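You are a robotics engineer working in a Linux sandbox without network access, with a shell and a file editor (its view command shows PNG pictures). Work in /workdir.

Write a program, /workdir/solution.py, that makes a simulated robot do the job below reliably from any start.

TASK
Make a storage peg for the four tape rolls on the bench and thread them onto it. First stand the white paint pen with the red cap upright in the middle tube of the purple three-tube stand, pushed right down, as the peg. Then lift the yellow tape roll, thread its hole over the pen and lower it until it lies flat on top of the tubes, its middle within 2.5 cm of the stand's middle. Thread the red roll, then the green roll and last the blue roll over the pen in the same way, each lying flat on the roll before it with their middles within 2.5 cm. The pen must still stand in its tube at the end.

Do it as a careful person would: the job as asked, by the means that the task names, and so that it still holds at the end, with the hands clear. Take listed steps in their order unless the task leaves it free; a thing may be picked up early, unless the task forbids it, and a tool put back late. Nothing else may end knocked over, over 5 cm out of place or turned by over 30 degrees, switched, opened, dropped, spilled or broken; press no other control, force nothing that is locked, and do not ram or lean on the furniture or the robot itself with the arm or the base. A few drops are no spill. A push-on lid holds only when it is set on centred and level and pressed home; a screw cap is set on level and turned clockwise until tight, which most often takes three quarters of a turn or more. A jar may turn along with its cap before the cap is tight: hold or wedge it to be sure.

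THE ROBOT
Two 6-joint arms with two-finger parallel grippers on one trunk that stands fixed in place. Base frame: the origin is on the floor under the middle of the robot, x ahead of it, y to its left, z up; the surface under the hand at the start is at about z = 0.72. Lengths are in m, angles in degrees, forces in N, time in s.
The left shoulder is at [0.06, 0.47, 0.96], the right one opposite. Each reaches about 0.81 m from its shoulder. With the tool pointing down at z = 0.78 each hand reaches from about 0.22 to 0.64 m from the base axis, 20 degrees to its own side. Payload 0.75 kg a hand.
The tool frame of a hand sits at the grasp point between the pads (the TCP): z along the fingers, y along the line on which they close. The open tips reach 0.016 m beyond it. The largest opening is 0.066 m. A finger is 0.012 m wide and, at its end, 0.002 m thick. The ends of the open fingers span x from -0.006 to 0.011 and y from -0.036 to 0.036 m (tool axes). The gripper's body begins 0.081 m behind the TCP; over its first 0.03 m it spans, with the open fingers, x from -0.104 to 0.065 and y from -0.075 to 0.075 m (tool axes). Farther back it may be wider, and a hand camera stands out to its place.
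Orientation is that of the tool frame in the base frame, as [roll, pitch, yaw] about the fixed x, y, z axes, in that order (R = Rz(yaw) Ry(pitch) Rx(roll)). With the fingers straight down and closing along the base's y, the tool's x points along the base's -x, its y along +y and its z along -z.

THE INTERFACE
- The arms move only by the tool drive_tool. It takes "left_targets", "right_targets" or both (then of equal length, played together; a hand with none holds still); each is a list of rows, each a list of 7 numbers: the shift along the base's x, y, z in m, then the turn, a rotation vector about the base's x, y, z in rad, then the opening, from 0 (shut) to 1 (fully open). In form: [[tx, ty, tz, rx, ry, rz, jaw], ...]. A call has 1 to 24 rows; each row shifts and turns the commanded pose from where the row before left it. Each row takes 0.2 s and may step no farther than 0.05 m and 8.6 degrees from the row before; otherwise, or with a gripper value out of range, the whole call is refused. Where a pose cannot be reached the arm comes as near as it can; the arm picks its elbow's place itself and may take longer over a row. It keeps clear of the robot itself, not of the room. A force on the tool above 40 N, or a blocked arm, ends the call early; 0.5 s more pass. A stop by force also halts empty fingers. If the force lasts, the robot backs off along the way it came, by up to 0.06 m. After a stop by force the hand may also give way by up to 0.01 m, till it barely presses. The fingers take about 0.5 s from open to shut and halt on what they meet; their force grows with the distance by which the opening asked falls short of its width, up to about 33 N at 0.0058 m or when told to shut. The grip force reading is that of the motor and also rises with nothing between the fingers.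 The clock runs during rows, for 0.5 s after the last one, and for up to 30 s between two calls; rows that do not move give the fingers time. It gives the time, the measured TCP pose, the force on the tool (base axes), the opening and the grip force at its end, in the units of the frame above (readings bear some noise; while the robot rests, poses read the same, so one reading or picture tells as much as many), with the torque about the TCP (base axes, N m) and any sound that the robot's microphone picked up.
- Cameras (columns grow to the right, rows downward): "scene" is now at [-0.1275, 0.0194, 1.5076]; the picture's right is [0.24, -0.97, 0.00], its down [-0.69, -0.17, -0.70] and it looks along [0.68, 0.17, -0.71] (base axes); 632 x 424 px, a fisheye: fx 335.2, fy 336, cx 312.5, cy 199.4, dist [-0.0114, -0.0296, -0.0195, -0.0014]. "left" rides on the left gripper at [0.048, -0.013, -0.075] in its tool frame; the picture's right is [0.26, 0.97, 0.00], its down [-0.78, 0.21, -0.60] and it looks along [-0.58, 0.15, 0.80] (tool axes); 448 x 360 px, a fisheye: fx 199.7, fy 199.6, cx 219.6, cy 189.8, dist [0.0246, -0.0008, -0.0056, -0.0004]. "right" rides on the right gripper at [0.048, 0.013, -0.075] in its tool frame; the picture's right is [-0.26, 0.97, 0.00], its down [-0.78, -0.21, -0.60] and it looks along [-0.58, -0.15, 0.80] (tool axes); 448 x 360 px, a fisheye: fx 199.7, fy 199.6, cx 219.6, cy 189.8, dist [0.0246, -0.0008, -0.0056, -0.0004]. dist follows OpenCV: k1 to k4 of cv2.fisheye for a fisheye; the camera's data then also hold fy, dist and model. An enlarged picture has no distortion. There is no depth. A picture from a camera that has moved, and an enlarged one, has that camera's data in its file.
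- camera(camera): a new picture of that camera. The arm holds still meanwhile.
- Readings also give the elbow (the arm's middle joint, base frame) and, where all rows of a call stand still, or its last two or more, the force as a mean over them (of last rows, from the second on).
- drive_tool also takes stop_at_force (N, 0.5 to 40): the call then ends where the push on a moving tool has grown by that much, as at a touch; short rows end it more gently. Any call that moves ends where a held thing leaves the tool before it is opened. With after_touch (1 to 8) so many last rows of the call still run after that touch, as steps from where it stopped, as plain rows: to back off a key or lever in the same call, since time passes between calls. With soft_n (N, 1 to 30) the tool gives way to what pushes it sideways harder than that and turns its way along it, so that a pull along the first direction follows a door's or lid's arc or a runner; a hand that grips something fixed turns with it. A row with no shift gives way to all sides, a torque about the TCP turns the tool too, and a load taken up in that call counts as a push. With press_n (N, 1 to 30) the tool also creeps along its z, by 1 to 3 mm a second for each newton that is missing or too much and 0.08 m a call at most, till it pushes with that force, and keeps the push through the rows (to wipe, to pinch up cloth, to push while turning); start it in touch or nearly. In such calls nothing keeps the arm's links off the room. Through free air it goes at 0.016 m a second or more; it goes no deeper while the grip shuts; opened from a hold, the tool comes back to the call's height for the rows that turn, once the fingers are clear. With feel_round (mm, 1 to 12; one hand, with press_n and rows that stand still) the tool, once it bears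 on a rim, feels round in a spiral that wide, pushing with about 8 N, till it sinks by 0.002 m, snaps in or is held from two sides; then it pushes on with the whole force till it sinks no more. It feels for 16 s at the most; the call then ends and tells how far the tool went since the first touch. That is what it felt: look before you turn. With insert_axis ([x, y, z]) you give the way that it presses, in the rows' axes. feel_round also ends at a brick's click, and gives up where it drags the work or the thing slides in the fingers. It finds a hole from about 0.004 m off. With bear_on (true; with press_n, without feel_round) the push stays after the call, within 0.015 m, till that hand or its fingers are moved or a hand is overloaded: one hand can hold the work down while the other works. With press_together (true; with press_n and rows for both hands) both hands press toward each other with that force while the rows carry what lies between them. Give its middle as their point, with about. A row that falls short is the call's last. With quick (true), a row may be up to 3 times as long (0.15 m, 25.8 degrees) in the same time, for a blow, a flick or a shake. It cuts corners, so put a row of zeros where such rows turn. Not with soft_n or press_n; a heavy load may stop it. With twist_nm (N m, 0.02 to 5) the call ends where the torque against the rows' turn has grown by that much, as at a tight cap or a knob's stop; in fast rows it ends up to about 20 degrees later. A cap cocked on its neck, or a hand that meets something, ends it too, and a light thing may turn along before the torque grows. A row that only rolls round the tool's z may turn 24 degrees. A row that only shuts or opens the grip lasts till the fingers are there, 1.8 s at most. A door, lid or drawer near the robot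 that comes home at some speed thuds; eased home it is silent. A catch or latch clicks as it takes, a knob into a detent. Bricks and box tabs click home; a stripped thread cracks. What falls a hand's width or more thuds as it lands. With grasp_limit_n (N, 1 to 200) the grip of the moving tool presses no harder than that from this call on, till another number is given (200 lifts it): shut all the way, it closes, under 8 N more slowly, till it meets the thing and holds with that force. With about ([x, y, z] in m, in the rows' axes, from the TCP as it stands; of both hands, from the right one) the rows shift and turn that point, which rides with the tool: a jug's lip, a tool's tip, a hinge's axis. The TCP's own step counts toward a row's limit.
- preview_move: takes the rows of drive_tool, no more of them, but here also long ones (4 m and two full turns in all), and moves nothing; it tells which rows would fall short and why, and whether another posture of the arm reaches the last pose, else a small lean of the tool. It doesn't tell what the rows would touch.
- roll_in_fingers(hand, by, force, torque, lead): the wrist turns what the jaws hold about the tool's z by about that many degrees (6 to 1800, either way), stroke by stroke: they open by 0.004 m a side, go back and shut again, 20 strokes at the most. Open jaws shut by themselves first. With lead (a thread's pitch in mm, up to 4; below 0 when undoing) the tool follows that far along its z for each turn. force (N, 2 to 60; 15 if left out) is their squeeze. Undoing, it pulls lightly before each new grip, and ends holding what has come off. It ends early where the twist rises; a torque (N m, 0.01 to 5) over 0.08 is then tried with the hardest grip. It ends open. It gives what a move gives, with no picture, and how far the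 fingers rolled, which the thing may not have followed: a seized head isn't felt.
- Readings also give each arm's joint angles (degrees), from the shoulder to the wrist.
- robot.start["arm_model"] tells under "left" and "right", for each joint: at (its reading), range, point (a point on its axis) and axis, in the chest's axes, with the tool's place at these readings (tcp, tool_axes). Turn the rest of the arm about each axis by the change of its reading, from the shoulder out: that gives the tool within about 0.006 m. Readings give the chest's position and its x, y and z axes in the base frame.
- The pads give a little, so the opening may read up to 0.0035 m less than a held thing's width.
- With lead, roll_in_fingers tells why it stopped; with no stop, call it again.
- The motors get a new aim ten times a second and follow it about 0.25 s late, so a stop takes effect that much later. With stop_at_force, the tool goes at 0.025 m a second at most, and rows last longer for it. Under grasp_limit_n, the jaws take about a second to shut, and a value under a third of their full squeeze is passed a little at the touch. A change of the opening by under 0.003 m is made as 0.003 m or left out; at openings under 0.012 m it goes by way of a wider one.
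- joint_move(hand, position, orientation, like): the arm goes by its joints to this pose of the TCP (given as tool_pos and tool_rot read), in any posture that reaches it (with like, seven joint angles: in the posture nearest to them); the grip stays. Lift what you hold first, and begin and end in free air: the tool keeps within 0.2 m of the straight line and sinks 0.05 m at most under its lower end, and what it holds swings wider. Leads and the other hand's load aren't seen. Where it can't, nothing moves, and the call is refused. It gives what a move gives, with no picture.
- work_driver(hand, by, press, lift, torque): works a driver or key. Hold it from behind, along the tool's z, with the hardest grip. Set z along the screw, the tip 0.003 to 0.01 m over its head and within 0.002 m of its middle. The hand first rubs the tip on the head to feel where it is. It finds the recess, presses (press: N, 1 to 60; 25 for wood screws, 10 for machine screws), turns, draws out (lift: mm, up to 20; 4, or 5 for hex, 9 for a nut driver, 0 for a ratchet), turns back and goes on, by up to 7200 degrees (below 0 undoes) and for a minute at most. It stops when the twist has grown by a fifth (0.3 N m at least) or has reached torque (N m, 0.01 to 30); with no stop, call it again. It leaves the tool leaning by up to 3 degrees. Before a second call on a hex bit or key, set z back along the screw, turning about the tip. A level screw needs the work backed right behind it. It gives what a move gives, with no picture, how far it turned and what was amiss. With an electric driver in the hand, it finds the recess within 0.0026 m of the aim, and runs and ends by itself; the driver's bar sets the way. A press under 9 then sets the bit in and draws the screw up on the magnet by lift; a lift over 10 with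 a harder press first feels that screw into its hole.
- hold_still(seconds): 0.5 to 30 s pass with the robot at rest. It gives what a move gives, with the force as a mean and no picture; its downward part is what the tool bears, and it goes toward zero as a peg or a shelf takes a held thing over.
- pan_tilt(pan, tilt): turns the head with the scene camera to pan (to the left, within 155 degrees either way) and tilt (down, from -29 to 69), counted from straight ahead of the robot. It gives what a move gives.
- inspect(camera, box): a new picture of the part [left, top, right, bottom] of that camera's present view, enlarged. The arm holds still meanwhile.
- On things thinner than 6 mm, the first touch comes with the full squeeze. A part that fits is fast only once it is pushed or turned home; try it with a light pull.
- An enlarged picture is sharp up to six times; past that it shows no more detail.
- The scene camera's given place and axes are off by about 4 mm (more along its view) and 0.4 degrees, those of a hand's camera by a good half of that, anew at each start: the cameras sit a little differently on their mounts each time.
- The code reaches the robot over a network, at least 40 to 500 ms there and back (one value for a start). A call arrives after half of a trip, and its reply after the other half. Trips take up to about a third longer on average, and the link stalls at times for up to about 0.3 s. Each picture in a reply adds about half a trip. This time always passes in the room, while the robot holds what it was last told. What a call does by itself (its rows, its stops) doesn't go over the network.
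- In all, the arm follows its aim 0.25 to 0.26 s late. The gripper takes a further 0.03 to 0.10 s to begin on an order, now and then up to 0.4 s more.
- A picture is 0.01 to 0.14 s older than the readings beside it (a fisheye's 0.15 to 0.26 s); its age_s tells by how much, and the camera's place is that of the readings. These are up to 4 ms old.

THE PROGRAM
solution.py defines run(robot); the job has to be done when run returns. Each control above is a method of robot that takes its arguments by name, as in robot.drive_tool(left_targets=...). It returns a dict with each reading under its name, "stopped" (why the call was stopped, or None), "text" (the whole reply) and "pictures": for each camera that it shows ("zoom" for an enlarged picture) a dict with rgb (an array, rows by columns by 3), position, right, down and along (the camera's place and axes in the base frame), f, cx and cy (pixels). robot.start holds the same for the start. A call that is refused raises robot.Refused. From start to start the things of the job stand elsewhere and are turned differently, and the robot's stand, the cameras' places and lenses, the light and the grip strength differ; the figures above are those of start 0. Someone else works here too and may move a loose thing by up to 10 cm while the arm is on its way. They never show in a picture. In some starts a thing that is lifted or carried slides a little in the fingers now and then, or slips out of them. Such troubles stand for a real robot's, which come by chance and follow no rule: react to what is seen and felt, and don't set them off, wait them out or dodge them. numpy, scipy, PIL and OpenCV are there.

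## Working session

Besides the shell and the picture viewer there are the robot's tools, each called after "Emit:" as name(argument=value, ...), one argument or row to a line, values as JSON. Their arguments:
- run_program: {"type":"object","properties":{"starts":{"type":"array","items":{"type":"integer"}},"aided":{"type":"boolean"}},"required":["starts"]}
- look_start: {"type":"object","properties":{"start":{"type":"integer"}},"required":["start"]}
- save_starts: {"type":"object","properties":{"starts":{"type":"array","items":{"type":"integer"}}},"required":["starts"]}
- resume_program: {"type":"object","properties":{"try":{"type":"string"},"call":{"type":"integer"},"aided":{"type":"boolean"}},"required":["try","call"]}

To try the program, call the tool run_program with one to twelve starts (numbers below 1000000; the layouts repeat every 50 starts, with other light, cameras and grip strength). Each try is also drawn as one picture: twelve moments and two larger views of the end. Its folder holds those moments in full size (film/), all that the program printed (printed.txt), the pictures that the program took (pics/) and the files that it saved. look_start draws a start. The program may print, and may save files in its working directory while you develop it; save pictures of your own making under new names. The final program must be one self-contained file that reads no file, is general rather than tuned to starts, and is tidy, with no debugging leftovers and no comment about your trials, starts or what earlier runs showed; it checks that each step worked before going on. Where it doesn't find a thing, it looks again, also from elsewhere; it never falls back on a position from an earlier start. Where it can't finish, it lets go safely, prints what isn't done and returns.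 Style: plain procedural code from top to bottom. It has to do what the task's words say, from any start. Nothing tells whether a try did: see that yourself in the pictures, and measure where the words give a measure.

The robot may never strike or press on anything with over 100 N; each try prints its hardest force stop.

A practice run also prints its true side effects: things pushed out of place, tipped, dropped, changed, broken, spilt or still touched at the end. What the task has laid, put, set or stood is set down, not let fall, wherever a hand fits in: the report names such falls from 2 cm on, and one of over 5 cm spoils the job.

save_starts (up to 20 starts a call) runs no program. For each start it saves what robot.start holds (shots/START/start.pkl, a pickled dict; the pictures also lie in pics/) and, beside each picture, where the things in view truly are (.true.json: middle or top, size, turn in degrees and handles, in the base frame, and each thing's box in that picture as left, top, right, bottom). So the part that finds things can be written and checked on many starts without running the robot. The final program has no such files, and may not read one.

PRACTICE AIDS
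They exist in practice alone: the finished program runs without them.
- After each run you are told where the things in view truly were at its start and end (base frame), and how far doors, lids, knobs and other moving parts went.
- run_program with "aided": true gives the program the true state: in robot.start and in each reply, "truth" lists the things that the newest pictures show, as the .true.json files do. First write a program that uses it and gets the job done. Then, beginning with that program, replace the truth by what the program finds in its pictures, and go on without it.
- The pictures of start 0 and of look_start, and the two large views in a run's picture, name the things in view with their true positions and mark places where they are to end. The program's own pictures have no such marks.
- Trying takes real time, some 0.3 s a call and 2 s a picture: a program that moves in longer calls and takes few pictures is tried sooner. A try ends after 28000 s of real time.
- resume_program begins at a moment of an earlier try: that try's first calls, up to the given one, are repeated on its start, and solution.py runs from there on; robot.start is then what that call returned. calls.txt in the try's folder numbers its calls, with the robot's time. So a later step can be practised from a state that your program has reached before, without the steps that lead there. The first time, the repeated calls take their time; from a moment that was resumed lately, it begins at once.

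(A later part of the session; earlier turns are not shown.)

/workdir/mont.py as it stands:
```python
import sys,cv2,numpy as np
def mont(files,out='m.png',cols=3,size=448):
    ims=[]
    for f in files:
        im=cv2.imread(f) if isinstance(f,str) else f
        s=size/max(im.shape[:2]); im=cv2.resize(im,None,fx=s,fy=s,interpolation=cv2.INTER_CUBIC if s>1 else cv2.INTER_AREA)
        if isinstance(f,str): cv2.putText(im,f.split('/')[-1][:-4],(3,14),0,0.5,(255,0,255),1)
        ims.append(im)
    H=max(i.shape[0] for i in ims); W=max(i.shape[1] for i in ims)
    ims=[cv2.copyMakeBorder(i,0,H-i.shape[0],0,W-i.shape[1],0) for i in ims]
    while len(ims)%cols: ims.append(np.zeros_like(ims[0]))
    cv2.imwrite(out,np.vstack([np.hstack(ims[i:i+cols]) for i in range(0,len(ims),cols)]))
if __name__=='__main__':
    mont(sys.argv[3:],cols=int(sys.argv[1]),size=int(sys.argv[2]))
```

View /workdir/runs/011_start0/film.png

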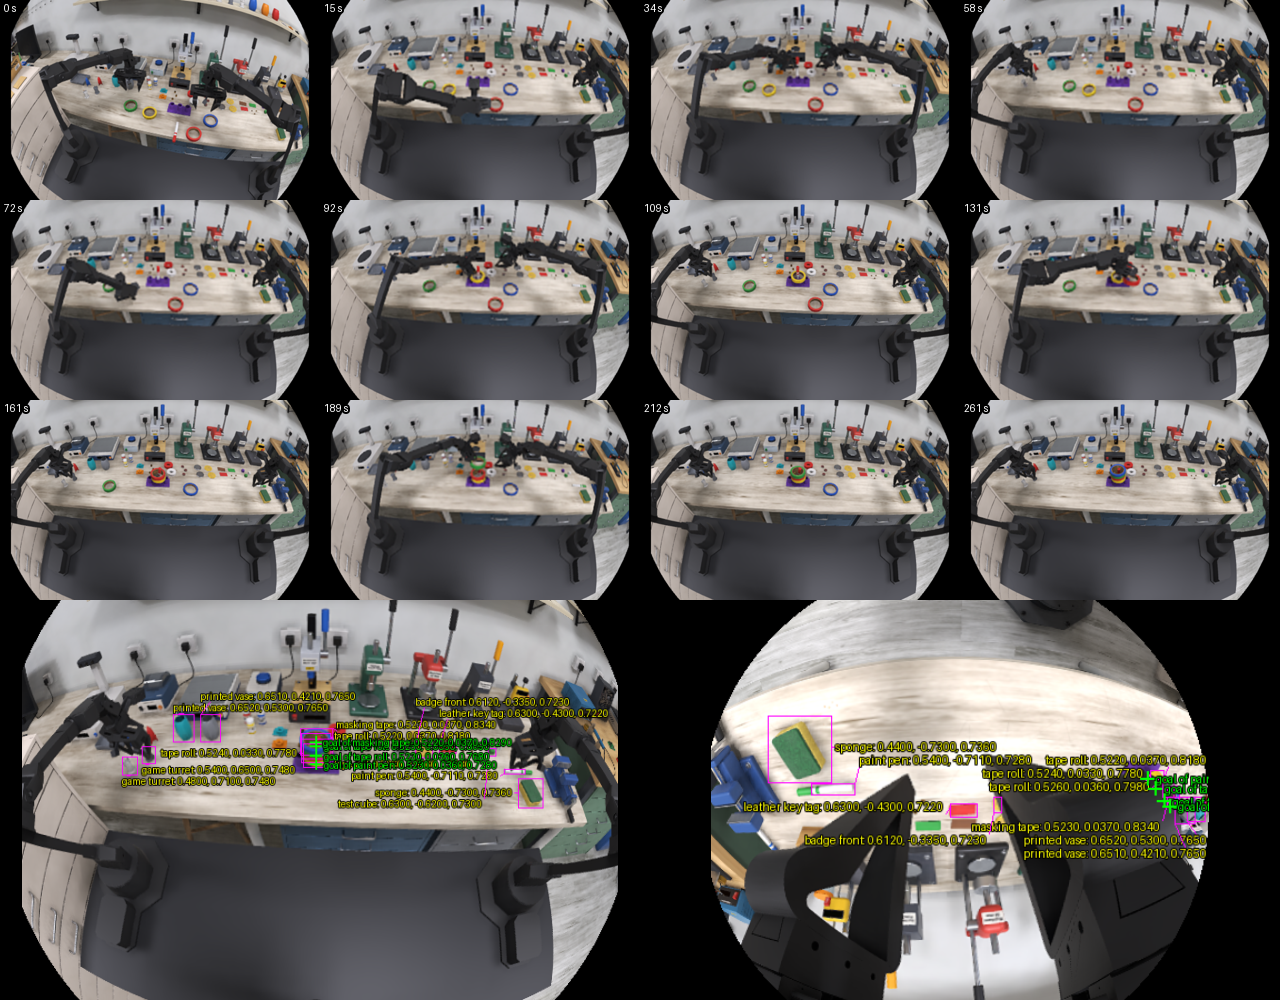

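```bash
cd /workdir && grep -v "^\.\.\.\|^>\|locate stand" runs/011_start0/printed.txt | cut -c1-200 | sed 's/ q\[[^]]*\]//' | head -150
```

```text
   #2 t2.3 l n7 p[0.3309, 0.4799, 0.9791] F[12.1, 0.4, 3.2] w0.0659
   #4 t5.5 r n11 p[0.3281, -0.479, 0.9859] F[12.5, -0.7, 4.3] w0.0659
<find True
 #9 locate pen sup 0.90 [417.2  32.5 727.7] ax[-57.3  -0.1   0.4] d[-1.1 -2.1 -0.4  0.3  0.4  0.1]
<find True
GRIP pen left z [-0.77, 0.0, -0.64] x [-0.64, 0.0, 0.77] heading 0 cost 0.4
   #10 t13.1 l n15 p[0.3169, 0.0313, 0.917] F[-4.2, 15.1, 0.2] w0.0659
   #11 t14.9 l n5 p[0.3128, 0.036, 0.8204] F[0.6, -3.2, 4.4] w0.0659
 #12 locate pen sup 0.94 [421.3  27.1 732. ] ax[-57.3   1.9  -0.1] d[ 4.1 -5.4  4.4  0.4 -0.5 -1.9]
   #13 t16.6 l n3 p[0.3367, 0.0308, 0.7759] F[-5.1, 11.4, 6.6] w0.0659
 #14 locate pen sup 0.91 [420.1  26.8 731.4] ax[-57.3   1.9  -0.4] d[-1.2 -0.4 -0.6  0.9 -0.4 -0. ]
   #15 t18.3 l n2 p[0.3379, 0.0294, 0.7748] F[-1.9, 7.0, 3.8] w0.034
   #16 t19.4 l n2 p[0.3381, 0.0302, 0.7637] F[-4.0, 12.1, 7.0] w0.034
   #17 t20.9 l n4 p[0.3443, 0.0287, 0.7399] F[-6.3, 14.0, 8.1] w0.0343
   #18 t22.2 l n2 p[0.345, 0.0289, 0.7397] F[-4.8, 11.9, 9.0] w0.0143
<pick_up True
   #19 t27.9 l n24 p[0.3969, 0.0389, 0.8699] F[-10.9, 11.4, 2.2] w0.0143
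   #20 t30.5 l n9 p[0.5169, 0.046, 0.867] F[-14.3, 10.3, 3.1] w0.0143
   #21 t33.6 r n12 p[0.4923, -0.0766, 0.9397] F[-14.0, -8.8, 1.9] w0.0659
<watch True
MEASURE pen sup 0.69 off [-2.3  3.4 66.3] ax [ 2.  -0.1] dguess [ 1.3  2.8 -1.3] TRUE mid [  1.   3. 128.] (mine [ -0.2   3.2 127.7]) ax [2.2 0. ]
   #24 t36.0 l n3 p[0.5161, 0.0429, 0.8463] F[2.7, -1.4, 5.5] w0.0143
   #25 t36.9 l n1 p[0.5187, 0.0422, 0.8466] F[-14.5, 10.8, 4.2] w0.0143
MEASURE pen sup 0.66 off [ 0.9 -0.1 44.7] ax [ 0.7 -0.3] dguess [-0.  -0.1 -0.6] TRUE mid [  3.  -1. 107.] (mine [  1.7  -0.4 106.2]) ax [0. 0.]
   #28 t39.3 l n3 p[0.5174, 0.0424, 0.8292] F[2.6, -1.1, 4.2] w0.0143
MEASURE pen sup 0.65 off [ 1.3  0.6 26.5] ax [-0.5 -0.1] dguess [ 1.   1.  -0.9] TRUE mid [ 1.  0. 88.] (mine [ 0.8  0.5 88. ]) ax [0. 0.]
   #31 t42.1 l n6 p[0.5162, 0.0414, 0.802] F[-12.6, 9.9, 8.2] w0.0143
MEASURE pen sup 0.53 off [ 0.  -0.8 -1. ] ax [-0.1 -0.1] dguess [ 0.2  0.3 -0.3] TRUE mid [ 0. -1. 62.] (mine [-0.1 -0.9 60.5]) ax [0. 0.]
<lower True
   #34 t44.4 l n2 p[0.5176, 0.0405, 0.8026] F[-3.6, 3.3, 3.4] w0.0343
   #35 t47.0 l n10 p[0.5083, 0.0728, 0.8602] F[14.8, -10.8, -7.9] w0.0343
<let_go None
   #36 t52.8 l n24 p[0.3963, 0.4095, 0.9797] F[13.7, -0.5, -1.0] w0.0343
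   #37 t54.1 l n3 p[0.3345, 0.4748, 0.9954] F[11.8, -0.3, 1.2] w0.0343
MEASURE pen sup 0.73 off [ 0.3 -1.5 -1.1] ax [-0.1  0. ] dguess [ 0.3 -1.5 -1.1] TRUE mid [ 1. -2. 61.] (mine [ 0.2 -1.5 60.4]) ax [0. 0.]
<put_in_place True
   #40 t58.0 r n12 p[0.3295, -0.4761, 0.9901] F[13.1, -0.4, 1.8] w0.0659
<find True
 #44 locate yellow sup 1.00 [447.5 215.9 725.3] ax[ 0.1  0.1 57.3] d[ 0.7 -1.3 -4.7 -0.1  0.1 -3.6]
<find True
GRIP yellow left z [0.64, 0.0, -0.77] x [-0.77, 0.0, -0.64] heading 40 cost 0.0
   #45 t63.9 l n17 p[0.4016, 0.2288, 0.9188] F[-8.4, 10.8, 0.1] w0.0659
   #46 t65.9 l n6 p[0.4009, 0.2269, 0.8146] F[1.9, -2.3, 5.0] w0.0659
 #47 locate yellow sup 1.00 [451.3 210.2 733.8] ax[-0.8 -1.8 57.3] d[ 3.8 -5.6  8.5  1.9 -0.9 -8.4]
   #48 t67.4 l n2 p[0.4187, 0.2318, 0.7791] F[-7.8, 7.8, 7.0] w0.0659
 #49 locate yellow sup 0.97 [451.3 208.9 733.2] ax[-0.8 -1.8 57.3] d[ 0.  -1.3 -0.6  0.   0.2 -3. ]
   #50 t69.2 l n2 p[0.4199, 0.2308, 0.7781] F[-4.0, 4.2, 4.9] w0.034
   #51 t70.3 l n2 p[0.4199, 0.2325, 0.7646] F[-7.7, 8.7, 6.2] w0.034
   #52 t71.6 l n3 p[0.4233, 0.2351, 0.742] F[-7.8, 8.5, 6.7] w0.034
   #53 t72.6 l n1 p[0.425, 0.235, 0.7418] F[-4.3, 4.4, -2.8] w0.034
   #54 t73.9 l n2 p[0.4271, 0.2335, 0.7418] F[-1.4, -0.4, -0.3] w0.0095
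<pick_up True
   #55 t79.5 l n24 p[0.4403, 0.1798, 0.9051] F[-11.2, 10.7, 0.2] w0.0095
   #56 t84.9 l n23 p[0.553, 0.0586, 0.895] F[-14.9, 8.8, 1.3] w0.0095
   #57 t87.8 r n11 p[0.4916, -0.076, 0.941] F[-12.9, -9.2, 1.1] w0.0659
<watch True
MEASURE yellow sup 0.76 off [ -1.8   5.6 116.5] ax [4.1 2.8] dguess [-1.6  4.4  2.3] TRUE [ -2.   5. 116.] tilt 5
   #60 t92.2 l n14 p[0.5522, 0.0552, 0.7886] F[3.5, -1.2, 3.8] w0.0095
   #61 t93.1 l n1 p[0.5554, 0.0512, 0.7899] F[-16.7, 12.3, 4.7] w0.0095
MEASURE yellow sup 0.76 off [ 0.9 -1.   6. ] ax [ 0.  -0.6] dguess [ 1.  -0.  -1.6] TRUE [ 1. -1.  6.] tilt 1
   #64 t95.2 l n2 p[0.5554, 0.0498, 0.7841] F[3.1, -2.1, 4.6] w0.0095
MEASURE yellow sup 0.74 off [ 1.2 -2.2 -0.1] ax [-0.2 -0. ] dguess [ 0.2  0.4 -0.3] TRUE [ 1. -2.  0.] tilt 0
<lower True
   #67 t97.5 l n2 p[0.5545, 0.0502, 0.7823] F[3.5, -3.0, 4.1] w0.0346
   #68 t100.2 l n10 p[0.5442, 0.0724, 0.8485] F[16.8, -11.3, -7.4] w0.0346
<let_go None
   #69 t104.2 l n16 p[0.3359, 0.4778, 0.9984] F[11.7, 0.9, 1.8] w0.0346
MEASURE yellow sup 0.87 off [ 1.3 -2.3 -0.1] ax [0.1 0.2] dguess [ 1.3 -2.3 -0.1] TRUE [ 1. -2.  0.] tilt 0
<put_in_place True
   #72 t108.3 r n12 p[0.3263, -0.4771, 0.9904] F[12.3, -0.1, 1.5] w0.0659
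<find True
 #76 locate red sup 1.00 [357.  -71.6 725.3] ax[ 0.2  0.  57.3] d[ 1.4 -2.5 -4.7 -0.   0.2 -1.4]
<find True
GRIP red left z [0.64, 0.0, -0.77] x [-0.77, 0.0, -0.64] heading -10 cost 0.0
   #77 t114.3 l n18 p[0.3355, -0.0273, 0.9109] F[-4.5, 18.3, 0.4] w0.0659
   #78 t116.0 l n5 p[0.3338, -0.0297, 0.8147] F[0.3, -3.1, 4.8] w0.0659
 #79 locate red sup 0.99 [357.5 -73.1 730.5] ax[-1.7 -1.6 57.3] d[ 0.4 -1.5  5.2  1.7 -1.9 -3.6]
   #80 t117.7 l n3 p[0.3517, -0.0322, 0.7768] F[-5.9, 15.0, 6.5] w0.0659
 #81 locate red sup 0.95 [356.3 -74.2 730.5] ax[-1.6 -1.7 57.3] d[-1.1 -1.1 -0.   0.2  0.2 -3.1]
   #82 t119.4 l n2 p[0.3521, -0.0326, 0.7761] F[-5.0, 15.2, 5.4] w0.034
   #83 t120.5 l n2 p[0.3535, -0.0348, 0.7627] F[-6.0, 15.8, 6.7] w0.034
   #84 t121.9 l n3 p[0.3588, -0.038, 0.7391] F[-6.6, 15.6, 7.5] w0.034
   #85 t122.8 l n1 p[0.3597, -0.0389, 0.7388] F[6.4, -19.0, -9.4] w0.0338
   #86 t123.7 l n1 p[0.3592, -0.0353, 0.739] F[0.0, -0.6, -5.7] w0.0343
   #87 t124.6 l n1 p[0.3618, -0.0378, 0.742] F[-6.5, 15.5, 8.6] w0.034
   #88 t125.9 l n2 p[0.3623, -0.0386, 0.7421] F[-5.4, 11.5, 6.7] w0.0103
<pick_up True
   #89 t131.4 l n24 p[0.4241, -0.0071, 0.9038] F[-2.1, 1.9, -7.1] w0.0103
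   #90 t135.4 l n16 p[0.555, 0.0548, 0.9001] F[-4.2, 2.3, 3.9] w0.0103
   #91 t138.5 r n12 p[0.4953, -0.0779, 0.9471] F[-12.9, -9.5, 1.4] w0.0659
<watch True
MEASURE red sup 0.73 off [ 0.3  2.3 99.3] ax [5.7 3.8] dguess [-1.2  3.6  1. ] TRUE [ 0.  2. 99.] tilt 7
   #94 t142.5 l n11 p[0.5535, 0.0541, 0.8155] F[3.1, -1.6, 4.3] w0.0103
   #95 t143.5 l n1 p[0.5536, 0.0518, 0.812] F[-16.6, 12.8, 3.9] w0.0103
   #96 t144.6 l n1 p[0.5541, 0.051, 0.8127] F[-16.3, 9.9, 3.6] w0.0103
   #97 t145.4 l n1 p[0.5563, 0.0532, 0.8132] F[4.0, -4.2, -5.1] w0.0103
MEASURE red sup 0.71 off [2.5 0.9 7.7] ax [ 0.4 -0.7] dguess [ 1.1  0.5 -1.3] TRUE [3. 1. 8.] tilt 0
   #100 t147.8 l n3 p[0.5565, 0.0537, 0.8053] F[12.7, -6.6, 9.1] w0.0103
MEASURE red sup 0.71 off [2.9 1.  0.8] ax [1.  0.5] dguess [-0.1  0.1  1.2] TRUE [3. 1. 0.] tilt 1
<lower True
   #103 t150.1 l n2 p[0.5548, 0.054, 0.8037] F[1.6, -0.6, 4.3] w0.0343
   #104 t152.8 l n10 p[0.5403, 0.073, 0.8707] F[17.0, -11.8, -5.9] w0.0343
<let_go None
   #105 t156.5 l n15 p[0.3319, 0.4749, 0.9949] F[11.0, 0.2, 1.0] w0.0343
MEASURE red sup 0.89 off [3.  0.8 0. ] ax [0.5 0.1] dguess [3.  0.8 0. ] TRUE [3. 1. 0.] tilt 0
<put_in_place True
   #108 t160.4 r n11 p[0.3304, -0.4805, 0.9864] F[13.9, 0.3, 0.4] w0.0659
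<find True
 #112 locate green sup 1.00 [475.  353.4 724.3] ax[ 0.1  0.1 57.3] d[ 1.  -2.  -5.7 -0.1  0.1 -4.4]
<find True
GRIP green left z [0.64, 0.0, -0.77] x [-0.77, 0.0, -0.64] heading -60 cost 0.0
   #113 t164.9 l n10 p[0.4942, 0.3981, 0.9233] F[-11.2, -0.6, 1.8] w0.0659
   #114 t166.8 l n6 p[0.4918, 0.3953, 0.814] F[2.6, 1.5, 5.5] w0.0659
 #115 locate green sup 1.00 [467.8 350.3 728.4] ax[ 0.1 -0.9 57.3] d[-7.2 -3.1  4.2  1.   0.1 -2.1]
   #116 t168.6 l n3 p[0.4954, 0.3803, 0.774] F[-10.5, 0.2, 6.5] w0.0659
 #117 locate green sup 0.92 [468.7 349.  729.3] ax[ 0.1 -1.  57.3] d[ 1.  -1.3  0.9  0.   0.  -3.5]
   #118 t170.2 l n2 p[0.4961, 0.3799, 0.7735] F[-6.9, 2.2, 5.6] w0.034
   #119 t171.3 l n2 p[0.496, 0.3757, 0.7609] F[-9.9, 1.2, 7.7] w0.034
   #120 t172.8 l n4 p[0.5006, 0.3693, 0.7376] F[-13.8, 1.7, 11.0] w0.0338
   #121 t174.1 l n2 p[0.5029, 0.3688, 0.7379] F[-7.1, 2.2, 8.1] w0.0103
<pick_up True
   #122 t179.6 l n24 p[0.5626, 0.1408, 0.8929] F[-15.8, 7.4, 0.6] w0.01
   #123 t181.0 l n3 p[0.5527, 0.0586, 0.8923] F[-18.6, 11.7, 0.2] w0.01
   #124 t184.1 r n12 p[0.4896, -0.0714, 0.9441] F[-12.6, -10.0, 2.3] w0.0659
<watch True
MEASURE green sup 0.72 off [-1.5  6.8 73.3] ax [4.5 4.1] dguess [-0.1  5.   3.6] TRUE [-3.  7. 74.] tilt 6
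   #127 t186.3 l n2 p[0.5547, 0.0511, 0.8971] F[2.2, -1.4, -5.1] w0.01
   #128 t187.2 l n1 p[0.5535, 0.0511, 0.8961] F[21.7, -14.3, -3.0] w0.01
   #129 t188.1 l n1 p[0.5525, 0.0499, 0.8973] F[11.4, -8.6, -7.8] w0.01
   #130 t189.1 l n1 p[0.5538, 0.0503, 0.9008] F[-0.3, -1.4, -8.5] w0.01
MEASURE green sup 0.69 off [-0.1 -0.1 78.3] ax [ 0.2 -0. ] dguess [-0.1  0.2 -0.1] TRUE [-1. -1. 79.] tilt 0
   #133 t192.6 l n9 p[0.5514, 0.0539, 0.8378] F[3.4, -2.1, 4.9] w0.01
   #134 t193.8 l n2 p[0.5561, 0.0507, 0.8305] F[-17.8, 13.3, 3.2] w0.01
   #135 t194.7 l n1 p[0.5542, 0.0489, 0.8299] F[17.9, -13.2, -6.0] w0.01
   #136 t195.6 l n1 p[0.5522, 0.05, 0.8267] F[19.2, -14.1, -6.9] w0.01
MEASURE green sup 0.65 off [-1.4  0.1  4.2] ax [ 0.7 -0.1] dguess [ 0.4  0.5 -0.2] TRUE [-2.  0.  4.] tilt 0
   #139 t197.7 l n2 p[0.5537, 0.0518, 0.8231] F[5.7, -3.3, 5.0] w0.01
MEASURE green sup 0.78 off [-0.7  1.1  0.6] ax [-0.1  0.2] dguess [-1.  -0.5  0.4] TRUE [-1.  1.  0.] tilt 1
<lower True
   #142 t200.0 l n2 p[0.5536, 0.0518, 0.8226] F[1.2, -0.2, 3.5] w0.034
   #143 t202.7 l n10 p[0.5409, 0.0711, 0.8946] F[17.6, -12.9, -4.6] w0.034
<let_go None
   #144 t206.3 l n14 p[0.3335, 0.475, 0.9942] F[12.8, 0.0, 0.6] w0.034
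MEASURE green sup 0.93 off [-0.3  0.9  0.2] ax [0.5 0.2] dguess [-0.3  0.9  0.2] TRUE [0. 1. 0.] tilt 0
<put_in_place True
   #147 t210.4 r n12 p[0.3295, -0.4817, 0.9868] F[12.4, -0.6, 1.9] w0.0659
<find True
 #151 locate blue sup 0.99 [ 477.4 -169.1  720. ] ax[ 0.1  0.1 57.3] d[ 3.  -2.9 -6.  -0.1  0.1 -3.2]
<find True
GRIP blue right z [0.64, 0.0, -0.77] x [-0.77, 0.0, -0.64] heading -40 cost 0.0
```

```bash
cd /workdir && grep -v "^\.\.\.\|^>\|locate stand" runs/011_start0/printed.txt | cut -c1-200 | sed 's/ q\[[^]]*\]//' | sed -n '151,175p'; grep "locate stand" runs/011_start0/printed.txt | awk 'NR%3==0' | cut -c1-120; python3 - <<'E'
import pickle
L=pickle.load(open('runs/011_start0/log.pkl','rb'))
for l in L:
    if l['kind']=='measure':
        print(l['name'],[p['id'] for p in l['pics']],[(t['centre'],t['tilt']) for t in l['truth'] if 'paint pen' in t['name'] and 'stand' not in t['name'] and abs(t['centre'][1])<0.5])
from mont import mont
M=[l for l in L if l['kind']=='measure']
ims=[]
for i in (1,3,5,7,13,18): ims+=[p['rgb'][...,::-1].copy() for p in M[i]['pics']]
mont(ims,'m.png',4,400)
E
```

```text
   #152 t216.5 r n17 p[0.4295, -0.1871, 0.9157] F[-9.3, -14.2, -0.1] w0.0659
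   #153 t218.4 r n6 p[0.4244, -0.1786, 0.8166] F[1.4, 4.1, 4.7] w0.0659
   #154 t219.3 r n1 p[0.4295, -0.181, 0.8117] F[-9.3, -10.9, 5.5] w0.0659
 #155 locate blue sup 0.95 [ 476.  -162.7  730.8] ax[-1.  -0.6 57.3] d[-1.4  6.4 10.9  0.7 -1.  -0.3]
   #156 t220.8 r n2 p[0.4397, -0.185, 0.7766] F[-9.2, -10.8, 6.1] w0.0659
 #157 locate blue sup 0.94 [ 474.8 -162.4  730.2] ax[-0.8 -0.7 57.3] d[-1.2  0.3 -0.6  0.1  0.1 -1.4]
   #158 t222.6 r n2 p[0.4411, -0.1841, 0.7759] F[-4.1, -3.3, 4.6] w0.034
   #159 t223.7 r n2 p[0.4411, -0.1887, 0.7646] F[1.1, 3.6, 5.0] w0.034
   #160 t224.6 r n1 p[0.4404, -0.1871, 0.7627] F[-8.5, -12.0, 6.5] w0.034
   #161 t225.9 r n3 p[0.4439, -0.1899, 0.7434] F[-9.4, -10.5, 7.9] w0.034
   #162 t226.8 r n1 p[0.447, -0.1904, 0.7418] F[-6.0, -4.3, 6.6] w0.034
   #163 t228.1 r n2 p[0.4474, -0.1904, 0.7418] F[-6.1, -6.7, 6.3] w0.0081
<pick_up True
   #164 t233.7 r n24 p[0.4775, -0.1042, 0.9071] F[-13.9, -13.6, -0.9] w0.0078
   #165 t237.4 r n15 p[0.5476, 0.0096, 0.8994] F[-19.4, -16.7, 0.7] w0.0078
   #166 t240.3 l n11 p[0.4892, 0.1519, 0.9473] F[-12.1, 6.2, 0.6] w0.0659
<watch True
MEASURE blue sup 0.74 off [ 1.1  1.7 51.6] ax [ 2.8 -0. ] dguess [ 1.6  1.3 -5.6] TRUE [ 0.  2. 51.] tilt 3
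   #169 t243.3 r n6 p[0.5462, 0.0064, 0.8579] F[2.3, 2.4, 5.4] w0.0076
   #170 t244.2 r n1 p[0.5469, 0.0079, 0.8559] F[-18.6, -18.6, 1.3] w0.0076
MEASURE blue sup 0.79 off [-0.  -1.4  6.6] ax [-0.   0.2] dguess [-0.2 -0.7 -0.1] TRUE [ 0. -1.  6.] tilt 0
   #173 t246.4 r n2 p[0.5481, 0.0108, 0.8516] F[0.8, -0.7, 4.4] w0.0076
MEASURE blue sup 0.79 off [1.3 1.5 2.2] ax [-0.4 -0.7] dguess [ 0.  -0.3 -0.4] TRUE [1. 1. 2.] tilt 1
   #176 t248.5 r n1 p[0.5476, 0.0108, 0.8503] F[-7.1, -8.0, 6.3] w0.0076
MEASURE blue sup 0.79 off [1.1 1.4 0.6] ax [ 0.1 -1.2] dguess [ 0.3 -0.1 -0.2] TRUE [0. 1. 1.] tilt 1
 #23 locate stand sup 1.00 [521.2  38.7 716.4] ax[-0.1  0.  57.3] d[-0.2  0.   0.2 -0.   0.  -0. ]
 #29 locate stand sup 0.86 [522.9  35.7 718.9] ax[-0.3  0.4 57.3] d[ 1.5 -3.   2.7 -0.4 -0.1 -0.1]
 #33 locate stand sup 0.77 [521.5  38.5 716.1] ax[-0.1  0.3 57.3] d[ 0.1 -0.2 -0.2 -0.2  0.  -0.3]
 #42 locate stand sup 0.92 [521.4  38.7 716.3] ax[-0.1  0.  57.3] d[-1.1 -3.8 -3.7 -0.  -0.1  0.1]
 #62 locate stand sup 0.59 [522.4  35.4 719.9] ax[-0.2  0.2 57.3] d[ 1.  -3.2  3.6 -0.2 -0.1  0. ]
 #66 locate stand sup 0.71 [521.   38.6 716.8] ax[-0.2  0.1 57.3] d[-0.4 -0.1  0.5 -0.1 -0.  -0.2]
 #74 locate stand sup 0.77 [521.4  38.7 716.3] ax[-0.1  0.  57.3] d[-1.1 -3.8 -3.7 -0.  -0.1  0.2]
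 #98 locate stand sup 0.46 [522.4  35.3 719.6] ax[-0.2  0.2 57.3] d[ 1.  -3.4  3.3 -0.2 -0.1 -0.1]
 #102 locate stand sup 0.64 [521.3  38.6 716.5] ax[-0.3  0.  57.3] d[-0.1 -0.1  0.2 -0.  -0.2 -0.1]
 #110 locate stand sup 0.64 [521.3  38.5 716.5] ax[-0.2  0.  57.3] d[-1.2 -4.  -3.5 -0.  -0.2  0.1]
 #131 locate stand sup 0.52 [522.6  35.6 719.9] ax[-0.2  0.2 57.3] d[ 1.3 -2.9  3.3 -0.1  0.  -0. ]
 #138 locate stand sup 0.62 [521.2  38.5 716.7] ax[-0.3  0.1 57.3] d[-0.1 -0.   0.1 -0.  -0.1 -0. ]
 #145 locate stand sup 0.49 [522.5  35.3 719.9] ax[-0.2  0.1 57.3] d[ 1.2 -3.2  3.4 -0.1  0.  -0. ]
 #167 locate stand sup 0.50 [517.2  41.6 713.5] ax[-0.8 -1.6 57.3] d[-3.8  3.2 -3.4  1.8 -0.5 -2.3]
 #172 locate stand sup 0.63 [521.1  38.5 716.9] ax[-0.4  0.1 57.3] d[ 0.1  0.1  0.   0.  -0.2  0. ]
 #177 locate stand sup 0.46 [516.2  44.2 713.3] ax[-0.7 -1.9 57.3] d[-4.9  5.8 -3.6  2.  -0.4 -2.2]
 #183 locate stand sup 0.64 [520.8  38.4 717.2] ax[-0.4  0.1 57.3] d[-0.3  0.   0.2  0.  -0.1  0. ]
pen [22, 23] [([0.524, 0.039, 0.856], 3), ([0.526, 0.039, 0.909], 3)]
pen [26, 27] [([0.526, 0.035, 0.835], 1), ([0.526, 0.035, 0.888], 1)]
pen [29, 30] [([0.524, 0.036, 0.816], 0), ([0.524, 0.036, 0.87], 0)]
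pen [32, 33] [([0.523, 0.035, 0.79], 0), ([0.523, 0.035, 0.843], 0)]
pen [38, 39] [([0.524, 0.034, 0.789], 0), ([0.524, 0.034, 0.843], 0)]
yellow [58, 59] [([0.524, 0.034, 0.789], 0), ([0.524, 0.034, 0.843], 0)]
yellow [62, 63] [([0.524, 0.034, 0.789], 0), ([0.524, 0.034, 0.843], 0)]
yellow [65, 66] [([0.524, 0.034, 0.789], 0), ([0.524, 0.034, 0.843], 0)]
yellow [70, 71] [([0.524, 0.037, 0.789], 0), ([0.524, 0.037, 0.843], 0)]
red [92, 93] [([0.524, 0.037, 0.789], 0), ([0.524, 0.037, 0.843], 0)]
red [98, 99] [([0.524, 0.037, 0.789], 0), ([0.524, 0.037, 0.843], 0)]
red [101, 102] [([0.524, 0.037, 0.789], 0), ([0.524, 0.037, 0.843], 0)]
red [106, 107] [([0.519, 0.031, 0.79], 8), ([0.514, 0.025, 0.843], 8)]
green [125, 126] [([0.519, 0.031, 0.79], 8), ([0.514, 0.025, 0.843], 8)]
green [131, 132] [([0.519, 0.031, 0.79], 8), ([0.514, 0.025, 0.843], 8)]
green [137, 138] [([0.519, 0.031, 0.79], 8), ([0.514, 0.025, 0.843], 8)]
green [140, 141] [([0.519, 0.031, 0.79], 8), ([0.514, 0.025, 0.843], 8)]
green [145, 146] [([0.519, 0.031, 0.79], 8), ([0.514, 0.025, 0.843], 8)]
blue [167, 168] [([0.519, 0.031, 0.79], 8), ([0.514, 0.025, 0.843], 8)]
blue [171, 172] [([0.519, 0.031, 0.79], 8), ([0.514, 0.025, 0.843], 8)]
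blue [174, 175] [([0.519, 0.031, 0.79], 8), ([0.514, 0.025, 0.843], 8)]
blue [177, 178] [([0.519, 0.031, 0.79], 8), ([0.514, 0.025, 0.843], 8)]
blue [182, 183] [([0.517, 0.033, 0.79], 8), ([0.511, 0.03, 0.843], 8)]
```

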